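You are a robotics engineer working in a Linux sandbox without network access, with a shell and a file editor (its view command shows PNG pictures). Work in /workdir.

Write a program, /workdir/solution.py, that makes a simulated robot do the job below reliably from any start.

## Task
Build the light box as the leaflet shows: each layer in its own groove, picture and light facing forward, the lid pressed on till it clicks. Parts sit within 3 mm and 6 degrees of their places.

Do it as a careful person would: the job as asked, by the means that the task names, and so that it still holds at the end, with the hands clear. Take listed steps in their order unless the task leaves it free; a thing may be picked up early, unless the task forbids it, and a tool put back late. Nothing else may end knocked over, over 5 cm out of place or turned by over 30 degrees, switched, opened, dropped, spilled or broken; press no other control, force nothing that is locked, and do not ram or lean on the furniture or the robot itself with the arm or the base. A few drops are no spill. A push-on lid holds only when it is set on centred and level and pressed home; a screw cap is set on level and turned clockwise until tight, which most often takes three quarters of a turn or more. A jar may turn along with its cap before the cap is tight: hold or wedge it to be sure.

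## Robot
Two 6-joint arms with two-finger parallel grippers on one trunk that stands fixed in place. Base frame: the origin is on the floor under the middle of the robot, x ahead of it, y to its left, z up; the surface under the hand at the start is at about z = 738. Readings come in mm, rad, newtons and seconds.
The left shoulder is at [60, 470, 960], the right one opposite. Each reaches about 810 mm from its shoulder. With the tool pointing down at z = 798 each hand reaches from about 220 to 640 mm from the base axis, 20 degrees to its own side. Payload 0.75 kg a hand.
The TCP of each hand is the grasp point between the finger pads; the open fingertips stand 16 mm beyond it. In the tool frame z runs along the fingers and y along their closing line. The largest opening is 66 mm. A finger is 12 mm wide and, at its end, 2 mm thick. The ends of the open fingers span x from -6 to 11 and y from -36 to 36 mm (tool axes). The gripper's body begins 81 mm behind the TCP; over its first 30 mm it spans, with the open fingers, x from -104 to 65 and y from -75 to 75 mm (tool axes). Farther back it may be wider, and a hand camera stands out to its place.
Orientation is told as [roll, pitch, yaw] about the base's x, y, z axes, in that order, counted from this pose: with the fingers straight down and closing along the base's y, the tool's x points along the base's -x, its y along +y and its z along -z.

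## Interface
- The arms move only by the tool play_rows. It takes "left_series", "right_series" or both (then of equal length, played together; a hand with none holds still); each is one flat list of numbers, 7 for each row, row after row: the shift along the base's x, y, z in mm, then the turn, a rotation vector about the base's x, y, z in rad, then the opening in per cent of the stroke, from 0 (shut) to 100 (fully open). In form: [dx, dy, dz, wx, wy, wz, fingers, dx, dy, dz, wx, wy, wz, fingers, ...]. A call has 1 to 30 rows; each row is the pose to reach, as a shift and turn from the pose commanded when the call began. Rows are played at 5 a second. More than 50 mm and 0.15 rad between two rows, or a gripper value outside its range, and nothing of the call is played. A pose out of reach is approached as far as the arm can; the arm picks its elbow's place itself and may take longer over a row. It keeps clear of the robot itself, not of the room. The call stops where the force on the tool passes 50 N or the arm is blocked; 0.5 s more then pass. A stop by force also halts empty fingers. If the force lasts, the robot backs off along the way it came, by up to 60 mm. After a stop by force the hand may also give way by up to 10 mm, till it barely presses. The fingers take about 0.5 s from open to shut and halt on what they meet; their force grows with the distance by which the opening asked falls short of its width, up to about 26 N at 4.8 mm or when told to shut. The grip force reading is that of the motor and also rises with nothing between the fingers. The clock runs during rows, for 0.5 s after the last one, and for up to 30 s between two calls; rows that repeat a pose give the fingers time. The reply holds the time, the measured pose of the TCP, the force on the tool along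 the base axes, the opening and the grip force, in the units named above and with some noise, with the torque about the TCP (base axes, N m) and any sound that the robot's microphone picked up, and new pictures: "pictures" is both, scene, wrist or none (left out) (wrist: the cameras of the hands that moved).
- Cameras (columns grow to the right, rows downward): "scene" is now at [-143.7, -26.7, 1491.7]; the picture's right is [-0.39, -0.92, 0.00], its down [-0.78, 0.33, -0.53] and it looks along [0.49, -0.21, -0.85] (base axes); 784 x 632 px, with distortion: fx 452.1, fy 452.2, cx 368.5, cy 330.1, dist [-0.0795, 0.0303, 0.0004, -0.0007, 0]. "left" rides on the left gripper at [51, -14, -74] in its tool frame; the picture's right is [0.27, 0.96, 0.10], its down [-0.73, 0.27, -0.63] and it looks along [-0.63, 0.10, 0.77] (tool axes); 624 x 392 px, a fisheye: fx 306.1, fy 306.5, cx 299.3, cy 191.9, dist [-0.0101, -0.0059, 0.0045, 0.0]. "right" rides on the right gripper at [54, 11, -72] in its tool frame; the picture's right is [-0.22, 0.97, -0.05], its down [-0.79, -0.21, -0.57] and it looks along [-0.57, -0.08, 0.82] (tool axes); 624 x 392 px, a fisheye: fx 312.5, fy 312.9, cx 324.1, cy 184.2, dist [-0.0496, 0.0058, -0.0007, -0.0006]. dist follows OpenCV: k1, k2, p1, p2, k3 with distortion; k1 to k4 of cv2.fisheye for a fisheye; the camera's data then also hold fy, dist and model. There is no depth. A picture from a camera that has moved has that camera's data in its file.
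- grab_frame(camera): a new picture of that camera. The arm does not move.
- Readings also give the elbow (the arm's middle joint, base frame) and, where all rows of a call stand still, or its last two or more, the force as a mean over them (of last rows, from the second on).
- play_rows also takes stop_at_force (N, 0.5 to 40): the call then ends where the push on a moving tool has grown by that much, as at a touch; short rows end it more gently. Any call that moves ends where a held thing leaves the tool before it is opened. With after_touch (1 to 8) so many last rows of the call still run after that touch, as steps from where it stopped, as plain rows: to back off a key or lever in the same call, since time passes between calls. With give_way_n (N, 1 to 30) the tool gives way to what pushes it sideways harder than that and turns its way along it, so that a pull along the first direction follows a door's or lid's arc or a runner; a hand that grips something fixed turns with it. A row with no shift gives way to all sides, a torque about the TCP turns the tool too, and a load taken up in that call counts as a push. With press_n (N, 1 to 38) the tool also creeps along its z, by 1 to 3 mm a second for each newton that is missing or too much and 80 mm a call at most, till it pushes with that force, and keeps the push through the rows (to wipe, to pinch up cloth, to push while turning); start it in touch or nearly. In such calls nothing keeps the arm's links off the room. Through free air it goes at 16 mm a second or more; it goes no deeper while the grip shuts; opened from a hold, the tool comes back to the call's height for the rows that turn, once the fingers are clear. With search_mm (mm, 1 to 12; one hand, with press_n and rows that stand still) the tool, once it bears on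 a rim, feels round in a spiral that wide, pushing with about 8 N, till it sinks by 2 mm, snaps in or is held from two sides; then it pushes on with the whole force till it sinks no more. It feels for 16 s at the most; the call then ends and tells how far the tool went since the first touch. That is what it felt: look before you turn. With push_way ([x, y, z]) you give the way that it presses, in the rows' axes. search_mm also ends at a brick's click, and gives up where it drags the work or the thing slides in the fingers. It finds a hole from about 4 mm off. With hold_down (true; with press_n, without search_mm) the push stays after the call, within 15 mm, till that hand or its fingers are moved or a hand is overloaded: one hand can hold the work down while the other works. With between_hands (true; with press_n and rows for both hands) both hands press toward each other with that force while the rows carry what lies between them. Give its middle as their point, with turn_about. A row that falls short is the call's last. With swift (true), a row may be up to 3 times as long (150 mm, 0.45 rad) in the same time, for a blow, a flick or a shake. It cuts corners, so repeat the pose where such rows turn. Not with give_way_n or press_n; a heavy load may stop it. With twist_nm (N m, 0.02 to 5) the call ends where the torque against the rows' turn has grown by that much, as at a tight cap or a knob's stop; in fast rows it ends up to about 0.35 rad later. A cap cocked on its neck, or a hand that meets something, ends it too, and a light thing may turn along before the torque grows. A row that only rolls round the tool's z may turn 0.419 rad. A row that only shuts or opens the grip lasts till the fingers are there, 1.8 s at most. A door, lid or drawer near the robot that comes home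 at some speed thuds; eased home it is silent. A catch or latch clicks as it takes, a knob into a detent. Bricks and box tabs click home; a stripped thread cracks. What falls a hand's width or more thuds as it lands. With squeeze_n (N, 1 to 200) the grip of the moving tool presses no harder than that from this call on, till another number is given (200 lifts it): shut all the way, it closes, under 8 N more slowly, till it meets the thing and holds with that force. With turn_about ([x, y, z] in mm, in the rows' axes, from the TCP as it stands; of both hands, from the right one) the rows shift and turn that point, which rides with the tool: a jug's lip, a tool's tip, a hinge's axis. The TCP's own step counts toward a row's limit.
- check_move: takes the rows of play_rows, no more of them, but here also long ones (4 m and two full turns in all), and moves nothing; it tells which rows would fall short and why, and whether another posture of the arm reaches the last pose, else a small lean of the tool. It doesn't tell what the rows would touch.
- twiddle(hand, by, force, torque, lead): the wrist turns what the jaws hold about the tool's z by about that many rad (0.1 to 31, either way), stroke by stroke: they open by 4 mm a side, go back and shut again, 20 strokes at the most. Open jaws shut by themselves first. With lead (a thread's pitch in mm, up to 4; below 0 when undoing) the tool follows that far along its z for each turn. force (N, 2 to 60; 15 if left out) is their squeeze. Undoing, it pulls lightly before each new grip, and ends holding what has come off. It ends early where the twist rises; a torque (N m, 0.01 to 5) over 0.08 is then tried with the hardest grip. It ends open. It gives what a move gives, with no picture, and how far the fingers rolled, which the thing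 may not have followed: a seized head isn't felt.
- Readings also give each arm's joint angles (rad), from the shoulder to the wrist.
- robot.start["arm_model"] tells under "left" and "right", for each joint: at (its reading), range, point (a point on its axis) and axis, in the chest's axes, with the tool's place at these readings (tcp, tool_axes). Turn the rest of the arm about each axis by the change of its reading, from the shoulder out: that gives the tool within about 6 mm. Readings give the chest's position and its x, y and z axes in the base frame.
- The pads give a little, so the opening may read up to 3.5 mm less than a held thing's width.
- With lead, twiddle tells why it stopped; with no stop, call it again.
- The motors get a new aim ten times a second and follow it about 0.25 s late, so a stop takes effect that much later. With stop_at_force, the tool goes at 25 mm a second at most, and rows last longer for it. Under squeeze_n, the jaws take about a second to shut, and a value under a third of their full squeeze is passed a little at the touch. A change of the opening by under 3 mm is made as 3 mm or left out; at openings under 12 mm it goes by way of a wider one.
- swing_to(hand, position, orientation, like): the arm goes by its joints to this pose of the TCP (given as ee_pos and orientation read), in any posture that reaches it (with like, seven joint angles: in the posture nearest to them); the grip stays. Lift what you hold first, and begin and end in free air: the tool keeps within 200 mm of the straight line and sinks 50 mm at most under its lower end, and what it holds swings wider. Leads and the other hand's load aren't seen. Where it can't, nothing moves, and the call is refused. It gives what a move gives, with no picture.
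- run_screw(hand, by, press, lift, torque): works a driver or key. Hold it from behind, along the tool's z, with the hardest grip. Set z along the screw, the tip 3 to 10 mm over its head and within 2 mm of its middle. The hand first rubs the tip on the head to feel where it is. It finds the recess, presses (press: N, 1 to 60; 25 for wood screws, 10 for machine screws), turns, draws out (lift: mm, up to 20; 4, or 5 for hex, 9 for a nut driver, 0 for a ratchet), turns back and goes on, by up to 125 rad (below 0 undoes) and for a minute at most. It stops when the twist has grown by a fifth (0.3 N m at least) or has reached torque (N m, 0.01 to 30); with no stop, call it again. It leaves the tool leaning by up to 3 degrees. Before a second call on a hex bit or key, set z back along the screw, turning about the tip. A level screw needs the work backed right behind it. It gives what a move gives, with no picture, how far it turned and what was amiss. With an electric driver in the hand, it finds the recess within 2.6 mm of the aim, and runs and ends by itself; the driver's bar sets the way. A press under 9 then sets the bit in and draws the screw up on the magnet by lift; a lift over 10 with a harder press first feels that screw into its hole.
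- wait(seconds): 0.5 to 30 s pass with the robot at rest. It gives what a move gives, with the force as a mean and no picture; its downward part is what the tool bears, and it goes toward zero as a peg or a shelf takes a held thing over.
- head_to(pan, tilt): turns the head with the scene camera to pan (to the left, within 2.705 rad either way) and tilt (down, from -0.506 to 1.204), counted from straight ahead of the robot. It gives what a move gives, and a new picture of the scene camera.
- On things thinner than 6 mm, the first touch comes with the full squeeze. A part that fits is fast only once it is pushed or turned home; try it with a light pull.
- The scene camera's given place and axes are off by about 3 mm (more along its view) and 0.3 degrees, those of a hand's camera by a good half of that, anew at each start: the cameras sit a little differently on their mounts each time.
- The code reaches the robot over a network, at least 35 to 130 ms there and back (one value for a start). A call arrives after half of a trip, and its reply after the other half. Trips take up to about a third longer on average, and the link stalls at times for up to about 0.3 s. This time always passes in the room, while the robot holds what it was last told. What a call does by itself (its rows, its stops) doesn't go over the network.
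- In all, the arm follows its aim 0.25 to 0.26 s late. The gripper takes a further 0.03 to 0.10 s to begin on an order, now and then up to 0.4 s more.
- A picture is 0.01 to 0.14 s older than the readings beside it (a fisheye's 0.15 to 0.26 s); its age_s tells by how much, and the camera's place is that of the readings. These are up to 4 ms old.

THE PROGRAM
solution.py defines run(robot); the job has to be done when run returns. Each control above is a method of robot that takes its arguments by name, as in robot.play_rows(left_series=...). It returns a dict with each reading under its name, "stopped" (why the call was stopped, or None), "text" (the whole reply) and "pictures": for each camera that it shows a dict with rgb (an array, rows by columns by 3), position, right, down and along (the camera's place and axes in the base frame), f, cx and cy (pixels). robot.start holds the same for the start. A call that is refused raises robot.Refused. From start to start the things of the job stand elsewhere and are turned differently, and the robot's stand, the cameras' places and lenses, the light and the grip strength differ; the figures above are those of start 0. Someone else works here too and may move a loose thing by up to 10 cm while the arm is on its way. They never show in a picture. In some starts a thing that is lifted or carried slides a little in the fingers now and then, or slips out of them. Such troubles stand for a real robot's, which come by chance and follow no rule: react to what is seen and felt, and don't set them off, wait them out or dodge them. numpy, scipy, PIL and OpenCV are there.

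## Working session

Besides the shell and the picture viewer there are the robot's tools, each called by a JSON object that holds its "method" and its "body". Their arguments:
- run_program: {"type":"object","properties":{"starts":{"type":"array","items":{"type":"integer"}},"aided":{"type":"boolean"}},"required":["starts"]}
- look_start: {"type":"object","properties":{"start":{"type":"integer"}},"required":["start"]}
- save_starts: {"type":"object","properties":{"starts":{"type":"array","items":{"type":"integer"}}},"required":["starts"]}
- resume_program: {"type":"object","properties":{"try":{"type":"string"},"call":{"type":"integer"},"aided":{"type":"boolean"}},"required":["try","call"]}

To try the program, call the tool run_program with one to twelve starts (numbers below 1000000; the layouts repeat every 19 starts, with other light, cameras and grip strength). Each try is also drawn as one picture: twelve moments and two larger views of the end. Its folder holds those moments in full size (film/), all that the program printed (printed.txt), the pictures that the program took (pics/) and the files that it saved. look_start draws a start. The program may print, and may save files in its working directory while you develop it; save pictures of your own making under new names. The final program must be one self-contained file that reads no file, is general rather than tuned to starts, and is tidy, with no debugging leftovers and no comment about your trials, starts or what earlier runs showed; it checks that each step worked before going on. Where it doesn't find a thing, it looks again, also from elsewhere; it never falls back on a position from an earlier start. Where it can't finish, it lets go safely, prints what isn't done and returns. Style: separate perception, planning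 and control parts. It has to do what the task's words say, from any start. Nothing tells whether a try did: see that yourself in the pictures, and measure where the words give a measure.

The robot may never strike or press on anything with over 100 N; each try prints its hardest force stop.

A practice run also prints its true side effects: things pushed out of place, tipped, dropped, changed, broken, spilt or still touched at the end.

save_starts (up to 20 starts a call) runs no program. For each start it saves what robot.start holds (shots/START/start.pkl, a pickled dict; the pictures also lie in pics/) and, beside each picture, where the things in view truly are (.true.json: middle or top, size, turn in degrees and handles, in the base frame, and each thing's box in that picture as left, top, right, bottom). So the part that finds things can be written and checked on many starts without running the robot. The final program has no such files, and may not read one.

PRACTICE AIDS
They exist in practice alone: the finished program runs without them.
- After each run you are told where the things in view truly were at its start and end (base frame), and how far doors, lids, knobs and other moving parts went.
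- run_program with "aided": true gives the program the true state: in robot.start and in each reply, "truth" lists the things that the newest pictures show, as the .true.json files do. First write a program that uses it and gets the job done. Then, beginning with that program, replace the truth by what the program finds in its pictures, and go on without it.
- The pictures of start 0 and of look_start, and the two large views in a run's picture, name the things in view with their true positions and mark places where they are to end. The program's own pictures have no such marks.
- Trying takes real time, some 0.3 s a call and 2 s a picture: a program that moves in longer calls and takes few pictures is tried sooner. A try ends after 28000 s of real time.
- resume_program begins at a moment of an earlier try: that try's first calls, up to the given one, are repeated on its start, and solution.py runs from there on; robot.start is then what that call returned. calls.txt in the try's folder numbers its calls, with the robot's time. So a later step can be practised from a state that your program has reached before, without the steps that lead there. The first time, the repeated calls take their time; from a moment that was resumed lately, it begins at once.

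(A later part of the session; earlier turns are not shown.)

View /workdir/tmp/a.png

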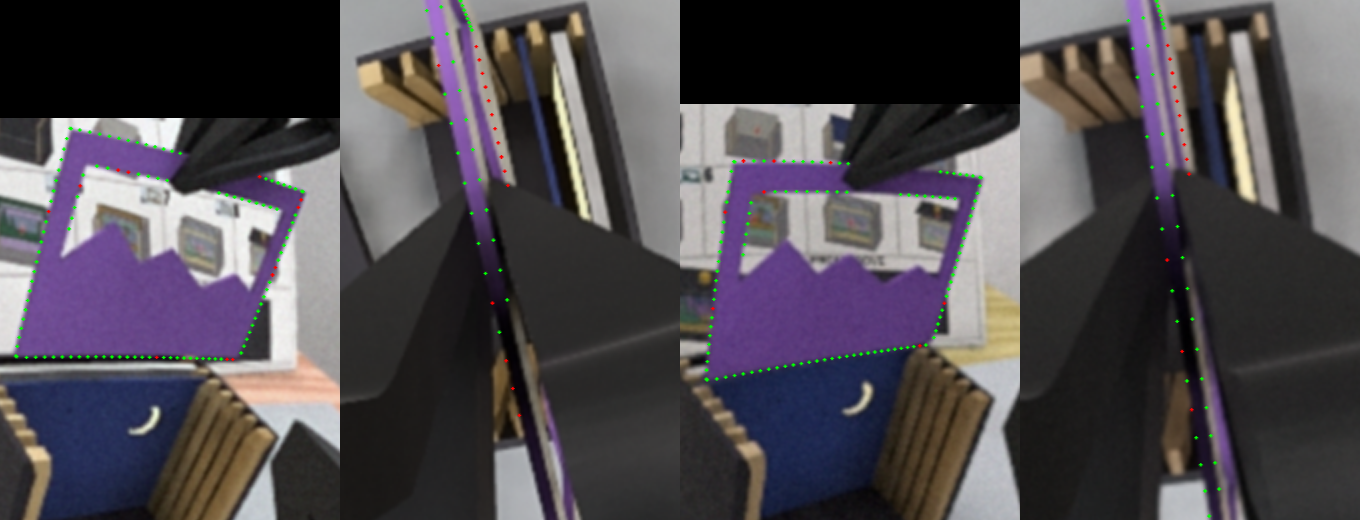

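```bash
cd /workdir && wc -l src/* && cat mk.sh
```

```text
  187 src/a_geometry.py
  231 src/b_models.py
  321 src/c_vision.py
   88 src/d_survey.py
  222 src/e_measure.py
  257 src/f_planning.py
  167 src/g_control.py
  276 src/h_job.py
   46 src/z_dev.py
 1795 total
#!/bin/sh
# mk.sh [RUNDIR CALL] : dev build, optionally for resume_program
cd /workdir; cat src/[a-h]_*.py src/z_dev.py > solution.py
if [ -n "$1" ]; then echo "RESUME = ('/workdir/runs/$1/log.pkl', $2)" >> solution.py; else echo "RESUME = None" >> solution.py; fi
python3 -c "import ast;ast.parse(open('solution.py').read())"
```

```bash
cd /workdir && cat src/a_geometry.py src/b_models.py
```

```text
"""Builds the light box: six layers go into their grooves, back to front, and the lid is pressed on.

The parts of this file: geometry, models of the kit and the hand, perception, planning, control, the job.
Lengths are in mm and angles in rad. The axes of the case and of every part in its place are
x from the front to the back, y to the left and z up; the origin is the middle of the underside.
"""
import heapq
import itertools
from collections import namedtuple

import cv2
import numpy as np
from scipy import ndimage
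from scipy.linalg import block_diag
from scipy.spatial import ConvexHull
from scipy.spatial.distance import cdist
from scipy.spatial.transform import Rotation

DEG = np.pi / 180
X, Y, Z = np.eye(3)
FINGERS_DOWN = np.diag([-1.0, 1.0, -1.0])


class Trouble(Exception):
    """A step did not work."""


# ======================================================================== geometry

def rot(vector):
    return cv2.Rodrigues(np.asarray(vector, float))[0]


def rotvec(matrix):
    return Rotation.from_matrix(matrix).as_rotvec()


def rx(a):
    c, s = np.cos(a), np.sin(a)
    return np.array([[1, 0, 0], [0, c, -s], [0, s, c]])


def ry(a):
    c, s = np.cos(a), np.sin(a)
    return np.array([[c, 0, s], [0, 1, 0], [-s, 0, c]])


def rz(a):
    c, s = np.cos(a), np.sin(a)
    return np.array([[c, -s, 0], [s, c, 0], [0, 0, 1]])


def pose(R=None, p=(0, 0, 0)):
    T = np.eye(4)
    if R is not None:
        T[:3, :3] = R
    T[:3, 3] = p
    return T


def shift(x=0.0, y=0.0, z=0.0):
    return pose(p=(x, y, z))


def inv(T):
    return pose(T[:3, :3].T, -T[:3, :3].T @ T[:3, 3])


def apply(T, points):
    return np.asarray(points, float) @ T[:3, :3].T + T[:3, 3]


def norm(v):
    return np.linalg.norm(v, axis=-1)


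def unit(v):
    v = np.asarray(v, float)
    return v / np.maximum(norm(v), 1e-12)[..., None]


def twist(T):
    """Turn and shift of a pose as six numbers."""
    return np.r_[rotvec(T[:3, :3]), T[:3, 3]]


def untwist(d):
    return pose(rot(d[:3]), d[3:6])


def blend(A, B, share):
    """The pose at a share of the straight way from A to B."""
    return A @ untwist(twist(inv(A) @ B) * share)


def heading(T):
    return np.arctan2(-T[0, 1], T[1, 1])


def upright(T):
    return pose(rz(heading(T)), T[:3, 3])


def tilt(T):
    return np.arccos(np.clip(T[2, 2], -1, 1))


def corners(low, high):
    return np.array(list(itertools.product(*zip(low, high))), float)


def grid(*axes):
    return np.stack(np.meshgrid(*axes, indexing="ij"), -1).reshape(-1, len(axes)).astype(float)


class Kinematics:
    """Closed-form model of one arm. Joints: waist, shoulder, elbow, forearm roll, wrist bend, wrist roll."""

    JOINTS = [0, 1, 3, 4, 5, 6]

    def __init__(self, start, side):
        model = start["arm_model"][side]
        point, axis = np.array(model["point"]), np.array(model["axis"])
        upper, fore, hand = point[3] - point[1], point[5] - point[3], np.array(model["tcp"]) - point[5]
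        self.shoulder = point[1] + start["chest position"]
        self.upper, self.fore, self.hand = norm(upper), norm(fore), norm(hand)
        self.crank = np.arctan2(np.cross(axis[1], Z) @ upper, upper[2]) - model["at"][1]
        self.sign = np.sign([axis[0, 2], 1, 1, axis[4] @ fore, 1, axis[6] @ hand])
        self.low, self.high = np.array(model["range"])[self.JOINTS].T

    def joints(self, reading):
        return np.array(reading)[self.JOINTS] * self.sign

    def links(self, q):
        """Elbow point, wrist point and tool pose."""
        waist = rz(q[0])
        elbow = self.shoulder + waist @ ry(q[1] + self.crank)[:, 2] * self.upper
        forearm = waist @ ry(q[1] + q[2])
        wrist = elbow + forearm[:, 2] * self.fore
        R = forearm @ rz(q[3]) @ ry(q[4]) @ rz(q[5])
        return elbow, wrist, pose(R, wrist + R[:, 2] * self.hand)

    def forward(self, q):
        return self.links(q)[2]

    def to_wrist(self, T):
        return T[:3, 3] - T[:3, 2] * self.hand - self.shoulder

    def spare(self, T):
        """How much farther the arm could stretch."""
        return self.upper + self.fore - norm(self.to_wrist(T))

    def inverse(self, T):
        """Joints for a tool pose with the elbow up; for a pose out of reach, those of the stretched arm."""
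        w = self.to_wrist(T)
        a, b = self.upper, self.fore
        d = min(max(norm(w), 60.0), a + b - 0.5)
        slope = np.arctan2(np.hypot(w[0], w[1]), w[2])
        q0 = np.arctan2(w[1], w[0])
        q1 = slope - np.arccos((a * a + d * d - b * b) / (2 * a * d)) - self.crank
        q2 = slope + np.arccos((b * b + d * d - a * a) / (2 * b * d)) - q1
        M = (rz(q0) @ ry(q1 + q2)).T @ T[:3, :3]
        bend = np.arccos(min(max(M[2, 2], -1.0), 1.0))
        return np.array([q0, q1, q2, np.arctan2(M[1, 2], M[0, 2]), bend, np.arctan2(M[2, 1], -M[2, 0])])

    def allows(self, q, margin=0.04):
        return bool(np.all((q > self.low + margin) & (q < self.high - margin)) and q[4] > 0.22 + margin)

    def screws(self, q):
        """The joints' axes, a point on each, and the tool pose."""
        elbow, wrist, T = self.links(q)
        sideways = rz(q[0])[:, 1]
        axes = np.array([Z, sideways, sideways, unit(wrist - elbow), T[:3, :3] @ rz(-q[5])[:, 1], T[:3, 2]])
        return axes, np.array([self.shoulder, self.shoulder, elbow, wrist, wrist, wrist]), T

    def jacobian(self, q):
        """Twist of the tool, in its own axes, for each joint."""
        axes, points, T = self.screws(q)
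        return np.hstack([axes @ T[:3, :3], np.cross(axes, T[:3, 3] - points) @ T[:3, :3]]).T

    def load(self, q):
        """The arm's own weight on each joint, about 1 when it is large."""
        axes, points, T = self.screws(q)
        levers = np.outer([1, 1, 0, 0, 0, 0], points[2] - self.shoulder) + 1.4 * (points[3] - points) + 72 * T[:3, 2]
        return -np.cross(axes, levers)[:, 2] / [700, 700, 400, 70, 70, 70]


# ======================================================================== models of the kit and the hand
# Sizes of the kit are those at scale 1; its scale is measured with the cameras.

CASE_HALF = np.array([41.8, 75.0])
CASE_HEIGHT = 111.3
CASE_WALL = 3.6
CASE_FLOOR = 9.5
FUNNEL_DEPTH = 7.7
RIB_TIP, RIB_FACE, GROOVE_BED = 62.9, 61.1, 67.7
Groove = namedtuple("Groove", "x mouth width")
GROOVES = [Groove(29.5, 11.2, 6.5)] + [Groove(16.12 - 11.45 * i, 7.8, 3.1) for i in range(5)]

LAYER_HALF, LAYER_HEIGHT = 66.8, 100.2
THICKNESS = {"panel": 5.6, "night": 2.2, "hill": 2.2, "fir": 2.2, "stag": 2.2, "pane": 1.8}
FRAMES = ("hill", "fir", "stag")
PICTURES = ("night",) + FRAMES
WINDOW_CORNER = 57.2, 87.3
HOLDER_HALF, HOLDER_HEIGHT = np.array([11.0, 43.0]), 17.0

LID_HALF = np.array([46.3, 79.4])
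LID_HEIGHT, LID_SKIRT = 12.2, 8.9
KNOB_RADIUS, KNOB_TOP = 11.1, 29.0

BOARD_LEVEL = 747.0  # roughly; the cameras measure it
STROKE = 66.0
FINGERTIP = 16.0
BITE = 20.0  # how far the fingertips reach over a layer's edge


def hull(points):
    """Bounding planes of a convex solid."""
    return np.unique(ConvexHull(points).equations.round(6), axis=0)


class Shape:
    """Convex solids, and points on the edges of their faces.

    An edge point counts while its own face is seen and the face beyond the edge is turned
    toward the eye by less than `limit` (0: only as an outline). `look` names what the own face
    looks like, and `span` is the face's width, which has to fill a few pixels.
    """

    FIELDS = ("point", "step", "inward", "face", "beyond", "limit", "span", "weight", "look")

    def __init__(self):
        self.solids, self.rows = [], []

    def edge(self, a, b, inward, face, beyond, look, count, limit=0.0, span=1e3, weight=1.0):
        a, b = np.array(a, float), np.array(b, float)
        for share in (np.arange(count) + 1) / (count + 1):
            self.rows.append((a + (b - a) * share, (b - a) / count, inward, face, beyond, limit, span, weight, look))

    def prism(self, outline, bottom, top, look, spacing):
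        """An upright prism on a counter-clockwise outline."""
        outline = np.column_stack([outline, np.zeros(len(outline))])
        self.solids.append(hull(np.vstack([outline + Z * bottom, outline + Z * top])))
        sides = np.roll(outline, -1, 0) - outline
        normals = unit(np.cross(sides, Z))
        rising = max(2, int((top - bottom) / spacing))
        for i, (a, side, normal) in enumerate(zip(outline, sides, normals)):
            count = max(2, int(norm(side) / spacing))
            span = min(np.ptp(outline @ normal), top - bottom)
            weight = 3.0 if norm(side) < 0.1 * np.ptp(outline @ normal) else 1.0
            for height, cap in ((top, Z), (bottom, -Z)):
                ends = a + Z * height, a + side + Z * height
                self.edge(*ends, -normal, cap, normal, look, count, weight=weight)
                self.edge(*ends, -cap, normal, cap, look, count, weight=weight)
                self.edge(*ends, -normal, cap, -normal, "crease", count, span=span, weight=0.5 * weight)
            ends = a + Z * bottom, a + Z * top
            self.edge(*ends, unit(side), normal, normals[i - 1], look, rising)
            self.edge(*ends, -unit(sides[i - 1]), normals[i - 1], normal, look, rising)

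    def done(self):
        for name, column in zip(self.FIELDS, zip(*self.rows)):
            setattr(self, name, np.array(column))
        return self


def rectangle(half):
    return np.array([(1, -1), (1, 1), (-1, 1), (-1, -1)]) * np.asarray(half)


def case_shape():
    shape = Shape()
    (d, w), top, low = CASE_HALF, CASE_HEIGHT, CASE_HEIGHT - FUNNEL_DEPTH
    back, mouth = d - CASE_WALL, w - CASE_WALL
    shape.solids += [hull(corners((back, -w, 0), (d, w, top))), hull(corners((-d, -w, 0), (d, w, CASE_FLOOR)))]

    def outline(a, b, one, other, count):
        shape.edge(a, b, -other, one, other, "darker", count)
        shape.edge(a, b, -one, other, one, "darker", count)

    outline((d, -w, top), (d, w, top), Z, X, 24)
    for s in (-1, 1):
        out = s * Y
        outline((s * d, -60, 0), (s * d, 60, 0), -Z, s * X, 14)
        outline((-28, s * w, 0), (28, s * w, 0), -Z, out, 8)
        outline((-d, s * w, top), (d, s * w, top), Z, out, 16)
        for end in (-1, 1):
            outline((end * d, s * w, 8), (end * d, s * w, top), end * X, out, 14)
        shape.solids.append(hull(np.vstack([corners((-d, s * GROOVE_BED, 0), (d, s * w, low)),
                                            corners((-d, s * mouth, top), (d, s * w, top))])))
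        shape.edge((-d, s * GROOVE_BED, 12), (-d, s * GROOVE_BED, low), -out, -X, Z, "brighter", 12, 2, 7)
        shape.edge((-d, s * RIB_FACE, 12), (-d, s * RIB_FACE, low), out, -X, -out, "brighter", 10, span=7)
        bounds = [Groove(back, 0, 0)] + GROOVES + [Groove(-d, 0, 0)]
        for behind, before in zip(bounds, bounds[1:]):
            a, b = before.x + before.mouth / 2, behind.x - behind.mouth / 2
            a_low, b_low = before.x + before.width / 2, behind.x - behind.width / 2
            shape.solids.append(hull(np.vstack([corners((a_low, s * RIB_FACE, 0), (b_low, s * mouth, low)),
                                                corners((a, s * RIB_TIP, top), (b, s * mouth, top))])))
            for x, x_low, inward, groove in ((a, a_low, X, before), (b, b_low, -X, behind)):
                if x > -d:
                    shape.edge((x, s * RIB_TIP, top), (x, s * mouth, top), inward, Z, Z, "brighter", 3, 2, 4.5)
                if groove.width:
                    shape.edge((x_low, s * RIB_FACE, 15), (x_low, s * RIB_FACE, low), inward,
                               unit(-0.3 * out - inward), -inward, "brighter", 5, 0.05, weight=0.6)
            shape.edge((a, s * mouth, top), (b, s * mouth, top), -out, Z, Z, "brighter", 2, 2)
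            shape.edge((a, s * RIB_TIP, top), (b, s * RIB_TIP, top), out, Z, Z, "brighter", 2, 2)
    return shape.done()


def layer_shape(name):
    shape, half = Shape(), THICKNESS[name] / 2
    shape.prism(rectangle((half, LAYER_HALF)), 0, LAYER_HEIGHT, name, 4.5)

    def patch(side, y, bottom, top, look):
        for z, inward in ((bottom, Z), (top, -Z)):
            shape.edge((side * half, -y, z), (side * half, y, z), inward, side * X, -side * X, look, int(y / 2.5), span=9)
        for s in (-1, 1):
            shape.edge((side * half, s * y, bottom), (side * half, s * y, top), -s * Y, side * X, -side * X, look,
                       int((top - bottom) / 5), span=9)

    if name == "panel":
        patch(-1, 59.7, 7.7, 86.9, "brighter")
        patch(1, 28.8, 27.3, 57.0, "darker")
    for side in (-1, 1) if name in FRAMES else ():
        x, (y, z) = side * half, WINDOW_CORNER
        shape.edge((x, -y, z), (x, y, z), Z, side * X, -Z, name, 22, span=9)
        for s in (-1, 1):
            shape.edge((x, s * y, 55), (x, s * y, z), s * Y, side * X, -s * Y, name, 6, span=9)
    return shape.done()


def lid_shape():
    shape = Shape()
    shape.prism(rectangle(LID_HALF), 0, LID_HEIGHT, "dark", 4.0)
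    around = np.arange(20) * 18 * DEG
    shape.prism(KNOB_RADIUS * np.column_stack([np.cos(around), np.sin(around)]), LID_HEIGHT, KNOB_TOP, "brass", 4.0)
    return shape.done()


def holder_shape():
    shape = Shape()
    shape.solids.append(hull(corners((*-HOLDER_HALF, -1), (*HOLDER_HALF, HOLDER_HEIGHT))))
    return shape


def hand_shape(width):
    """What a hand hides from a camera, with the fingers that far apart."""
    shape = Shape()
    for s in (-1, 1):
        inner = s * width / 2
        shape.solids.append(hull(np.vstack([corners((-7, inner + s * 0.8, 17), (7, inner + s * 4, 17)),
                                            corners((-26, inner + s * 6, -45), (26, inner + s * 27, -45))])))
        shape.solids.append(hull(corners((-27, inner + s * 6, -85), (27, inner + s * 37, -34))))
    shape.solids.append(hull(corners((-40, -75, -125), (36, 75, -80))))
    return shape


SHAPES = {name: layer_shape(name) for name in THICKNESS}
SHAPES.update(case=case_shape(), lid=lid_shape(), holder=holder_shape())


def extent(name):
    """Lowest and highest corner of the box around a part."""
    if name == "case":
        return np.array([(*-CASE_HALF, 0), (*CASE_HALF, CASE_HEIGHT)])
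    if name == "lid":
        return np.array([(*-LID_HALF, 0), (*LID_HALF, LID_HEIGHT)])
    if name == "holder":
        return np.array([(*-HOLDER_HALF, 0), (*HOLDER_HALF, HOLDER_HEIGHT)])
    return np.array([(-THICKNESS[name] / 2, -LAYER_HALF, 0), (THICKNESS[name] / 2, LAYER_HALF, LAYER_HEIGHT)])


HAND_BALLS = np.array([(0, y, -103, 28) for y in (-50, -17, 17, 50)]
                      + [(46, 0, -86, 22), (-48, 0, -118, 22), (-80, 0, -108, 28), (0, 0, -150, 40)], float)
FINGER_BALLS = np.array([(0, 1, 10, 6), (0, 4, -4, 10), (0, 9, -24, 17), (0, 17, -55, 26)], float)


def hand_balls(width):
    """Balls (middle and radius) that cover a hand."""
    finger = FINGER_BALLS + (0, width / 2, 0, 0)
    return np.vstack([HAND_BALLS, finger, finger * (1, -1, 1, 1)])


def part_balls(name, scale):
    low, high = extent(name) * scale
    axes = [np.linspace(a + 4, b - 4, int((b - a) / 16) + 1) if b - a > 16 else [(a + b) / 2] for a, b in zip(low, high)]
    return grid(*axes, [8])


def moved(T, balls):
    return np.column_stack([apply(T, balls[:, :3]), balls[:, 3]])


def between_pads(grip):
    """The nearest pose of a layer, in tool axes, that lies flat between the shut fingers."""
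    normal = grip[:3, 0] * np.sign(grip[1, 0])
    flat = pose(rot(np.cross(normal, Y))) @ grip
    return shift(y=-flat[1, 3]) @ flat


class Kit:
    """Where the things are, as last seen. `seated` gives the groove of each layer that is in the case."""

    def __init__(self):
        self.scale, self.case = 1.0, None
        self.loose, self.seated, self.holders = {}, {}, []

    def seat(self, groove, height=0.0):
        """The place of a layer in a groove, or of the lid (groove None), raised by a height."""
        x, z = (0, CASE_HEIGHT - LID_SKIRT) if groove is None else (GROOVES[groove].x, CASE_FLOOR)
        return self.case @ shift(x * self.scale, 0, z * self.scale + height)

    def things(self, without=()):
        """Name and pose of all that is not in a hand."""
        things = [("case", self.case)] + list(self.loose.items()) + [("holder", T) for T in self.holders]
        things += [(name, self.seat(groove)) for name, groove in self.seated.items()]
        return [(name, T) for name, T in things if name not in without]
```

```bash
cd /workdir && cat src/e_measure.py
```

```text
# ======================================================================== perception: measuring with the cameras

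class ReadingError:
    """Where a hand truly is, as a twist from its reading: a Gaussian process over the joint angles."""

    OFFSET = np.array([12, 12, 12, 20, 20, 20]) * 1e-3
    FLEX = np.array([0, 10, 10, 15, 15, 0]) * 1e-3
    BASE = np.array([0.006] * 3 + [4.0] * 3)
    TOOL = np.array([0.03] * 3 + [3.0] * 3)
    LOCAL = np.array([0.006] * 3 + [1.5] * 3)
    NOISE = np.array([0.002] * 3 + [0.5] * 3)

    def __init__(self, kin):
        self.kin, self.samples = kin, []

    def causes(self, q):
        J, T = self.kin.jacobian(q), self.kin.forward(q)
        back, lever = T[:3, :3].T, T[:3, 3] - self.kin.shoulder
        base = np.block([[back, np.zeros((3, 3))], [back @ np.cross(np.eye(3), lever).T, back]])
        return np.hstack([J * self.OFFSET, J * self.FLEX * self.kin.load(q), base * self.BASE, np.diag(self.TOOL)])

    def nearness(self, a, b):
        return np.kron(np.exp(-0.5 * cdist(a, b, "sqeuclidean") / 0.6 ** 2), np.diag(self.LOCAL ** 2))

    def learn(self, q, error, covariance):
        self.samples.append((q, self.causes(q), error, covariance + np.diag(self.NOISE ** 2)))
        self.joints, causes, errors, noises = zip(*self.samples)
        self.known = np.vstack(causes)
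        self.precision = np.linalg.inv(self.known @ self.known.T + self.nearness(self.joints, self.joints)
                                       + block_diag(*noises))
        self.weights = self.precision @ np.concatenate(errors)

    def links(self, q):
        return self.causes(q) @ self.known.T + self.nearness([q], self.joints)

    def mean(self, q):
        return untwist(self.links(q) @ self.weights) if self.samples else np.eye(4)

    def spread(self, q):
        covariance = self.causes(q) @ self.causes(q).T + np.diag(self.LOCAL ** 2 + self.NOISE ** 2)
        if self.samples:
            covariance -= self.links(q) @ self.precision @ self.links(q).T
        return np.linalg.cholesky(covariance)


Glance = namedtuple("Glance", "arm shot hand")


class Eyes:
    """Keeps the kit's places, the hands' true poses and the grips up to date. The case is the landmark."""

    def __init__(self, robot, arms, kit):
        self.robot, self.arms, self.kit = robot, arms, kit
        self.overview, self.head_error = None, np.eye(4)

    def body(self, name, frame):
        return Body(SHAPES[name], frame, self.kit.scale)

    def screens(self, without, glances=()):
        """All that can hide something, apart from the things named."""
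        screens = [self.body(name, Frame(T)) for name, T in self.kit.things(without)]
        for arm in self.arms:
            hand = next((glance.hand for glance in glances if glance.arm is arm), None) or Frame(arm.pose())
            screens.append(Body(hand_shape(arm.width), hand, 1.0))
            if arm.held and arm.held not in without:
                screens.append(self.body(arm.held, Frame(arm.grip, parent=hand)))
        return screens

    def look_around(self, spot):
        """Turns the head to a spot and takes a picture."""
        way = spot - self.robot.start["pictures"]["scene"]["position"] * np.array([1, 0, 1])
        down = np.arctan2(-way[2], np.hypot(way[0], way[1]))
        self.robot.head_to(pan=float(np.arctan2(way[1], way[0])), tilt=float(min(down, 1.2)))
        self.robot.wait(seconds=0.5)
        view = View(self.robot.grab_frame(camera="scene")["pictures"]["scene"])
        self.overview = Shot(view, Frame(view.told @ self.head_error, [0.3 * DEG] * 3 + [2.5, 2.5, 4]))

    def find_case(self):
        """Looks for the case anywhere in the overview; the first time it also gives the kit's scale."""
        kit, first = self.kit, self.kit.case is None
        level = BOARD_LEVEL if first else kit.case[2, 3]
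        plan = Floorplan(self.overview, level, (220, -650), (800, 650))
        score, place = plan.find("case", np.arange(-48, 49, 4) * DEG, kit.scale)
        if not first and (kit.seated or score < 0.6):
            place = kit.case
        elif score < 0.6:
            return False
        frame = Frame(place, [0, 0, 3 * DEG, 8, 8, 7 * first, 0.03 * first])
        fit = Fit([self.overview], [self.body("case", frame)], [frame], [] if first else self.screens(["case"]))
        if fit.solve(4, 0.7, slide=0 if first else 48).share < 0.45:
            return False
        kit.case, kit.scale = frame.world(), kit.scale * frame.growth()
        return True

    def find_part(self, name):
        """Looks for a part round the case in the overview."""
        kit = self.kit
        plan = Floorplan(self.overview, kit.case[2, 3], kit.case[:2, 3] - (330, 480), kit.case[:2, 3] + (250, 480))
        turns = heading(kit.case) + (np.arange(-90, 90, 5) if name == "lid" else np.arange(-40, 41, 4)) * DEG
        score, place = plan.find(name, turns, kit.scale)
        if name == "panel":
            back_score, back = plan.find("panel back", turns, kit.scale)
            if back_score > min(score, LEAST_SCORE[name]):
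                score, place = back_score, back @ pose(rz(np.pi))
        if score < LEAST_SCORE.get(name, 0.55):
            return False
        frame = Frame(place, [0, 0 if name == "lid" else 2 * DEG, 4 * DEG, 4, 3, 0])
        Fit([self.overview], [self.body(name, frame)], [frame], [self.body("holder", Frame(place))]).settle(3)
        kit.loose[name] = frame.world()
        return True

    def glance(self, arm):
        arm.rest()
        view = View(self.robot.grab_frame(camera=arm.side)["pictures"][arm.side])
        hand = Frame(arm.pose(), 1.5 * arm.error.spread(arm.q))
        return Glance(arm, Shot(view, Frame(arm.mount, parent=hand)), hand)

    def register(self, glance, glances):
        """Finds where a hand is from how it sees the case."""
        hand, prior = glance.hand, glance.hand.basis
        loose = Frame(self.kit.case, [0.2 * DEG, 0.2 * DEG, 0.7 * DEG, 2.5, 2.5, 0.5])
        fit = Fit([glance.shot], [self.body("case", loose)], [hand, loose], self.screens(["case"], glances))
        if fit.match().count < 45:
            return False
        sure = norm(prior[:3].ravel()) < 1.5 * DEG
        match = fit.solve(9, 0.8, 2) if sure else Match(0, 0)
        if match.share < 0.7:
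            fit.put(0 * fit.get())
            match = fit.solve(10, 0.8, slide=24 if sure else 48)
        if match.share < 0.6 or match.count < 40:
            fit.put(0 * fit.get())
            return False
        hand.T, hand.x = self.kit.case @ inv(loose.world()) @ hand.world(), 0 * hand.x
        return True

    def learn(self, glance, glances, name="case", place=None):
        """Adds a glance that is fitted to a thing to what is known of its arm's reading error."""
        arm, hand = glance.arm, glance.hand
        free = Frame(hand.world(), [3 * DEG] * 3 + [10] * 3)
        thing = self.body(name, Frame(self.kit.case if place is None else place))
        Fit([Shot(glance.shot.view, Frame(arm.mount, parent=free))], [thing], [free], self.screens([name], glances)).climb(2)
        found = free.world() if place is None else hand.world()
        arm.error.learn(arm.q, twist(inv(arm.read) @ found), free.covariance[:6, :6] / 2)
        hand.reset(found, 1.5 * arm.error.spread(arm.q))

    def calibrate(self):
        """Sets the kit's scale and height by the overview and both hands' views of the case."""
        kit = self.kit
        glances = [self.glance(arm) for arm in self.arms]
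        seen = [glance for glance in glances if self.register(glance, glances)]
        for glance in seen:
            hand = glance.hand
            hand.T, hand.x = glance.arm.pose(), np.linalg.solve(hand.basis[:6], twist(inv(glance.arm.pose()) @ hand.T))
        frame = Frame(kit.case, [0, 0, 2 * DEG, 8, 8, 7, 0.02])
        Fit([self.overview] + [glance.shot for glance in seen], [self.body("case", frame)],
            [frame, self.overview.frame] + [glance.hand for glance in seen],
            self.screens(["case"], glances)).climb(2).climb(2)
        kit.case, kit.scale = frame.world(), kit.scale * frame.growth()
        self.head_error = inv(self.overview.view.told) @ self.overview.frame.world()
        for glance in seen:
            self.learn(glance, glances)
        return seen

    def anchor(self, arms):
        """Takes a picture with each of these hands and ties it to the case where that is in view."""
        glances = [self.glance(arm) for arm in arms]
        seen = [glance for glance in glances if self.register(glance, glances)]
        for glance in seen:
            self.learn(glance, glances)
        return glances, seen

    def refine(self, name, glances):
        """Measures a loose part more closely, by the overview and the glances that show it."""
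        frame = Frame(self.kit.loose[name], [0, 0 if name == "lid" else 2 * DEG, 2 * DEG, 3, 3, 0])
        shots = [self.overview] + [glance.shot for glance in glances]
        fingers = [Body(hand_shape(STROKE), glance.hand, 1.0) for glance in glances]
        Fit(shots, [self.body(name, frame)], [frame], self.screens([name]) + fingers).settle(7)
        self.kit.loose[name] = frame.world()

    def sight(self, arm, name, place, spread):
        """Measures a part from the hand that is about to take it."""
        (glance,), seen = self.anchor([arm])
        middle = shift(z=0.75 * extent(name)[1, 2] * self.kit.scale)
        frame = Frame(place @ middle, spread, tail=inv(middle))
        fit = Fit([glance.shot], [self.body(name, frame)], [frame, glance.hand], self.screens([name], [glance]))
        match = fit.solve(24, 0.7)
        if match.share < 0.4 or match.count < 25:
            raise Trouble("it is not where it was")
        if not seen:
            self.learn(glance, [glance], name, frame.world())
        return arm.pose() @ inv(glance.hand.world()) @ frame.world()

    def gauge(self, holder, watcher):
        """Measures the held part against the case, with the cameras of both hands, and corrects the grip."""
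        glances, seen = self.anchor([watcher, holder])
        if not seen:
            raise Trouble("the case is not where it was")
        name, hand = holder.held, glances[1].hand
        if name == "lid":
            frame = Frame(np.eye(4), [3 * DEG] * 3 + [4, 2, 4], hand, holder.grip)
        else:
            frame = Frame(np.eye(4), [0.8 * DEG, 5 * DEG, 0.8 * DEG, 4, 1, 4], hand, between_pads(holder.grip))
        part, screens = self.body(name, frame), self.screens([name], glances)
        shots = [glance.shot for glance in glances]
        if Fit(shots[:1], [part], [frame, hand], screens).solve(16, 0.7, 8).share < 0.4:
            return None
        Fit(shots, [part], [frame, hand], screens).settle(7)
        Fit(shots, [part, self.body("case", Frame(self.kit.case))], [frame] + [glance.hand for glance in glances],
            self.screens([name, "case"], glances)).climb(3).climb(2)
        holder.grip = inv(holder.pose()) @ frame.world()
        return frame.world()

    def inspect(self, name, seat):
        """How a part that was let go lies against its seat, or None where it isn't seen there."""
        glances, seen = self.anchor(self.arms)
        frame = Frame(seat, [1.5 * DEG, 0.5 * DEG, 0.5 * DEG, 1, 1, 4])
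        if not seen:
            return None
        fit = Fit([glance.shot for glance in seen], [self.body(name, frame)], [frame], self.screens([name], glances))
        return inv(seat) @ frame.world() if fit.solve(7, 0.6).share > 0.35 else None
```

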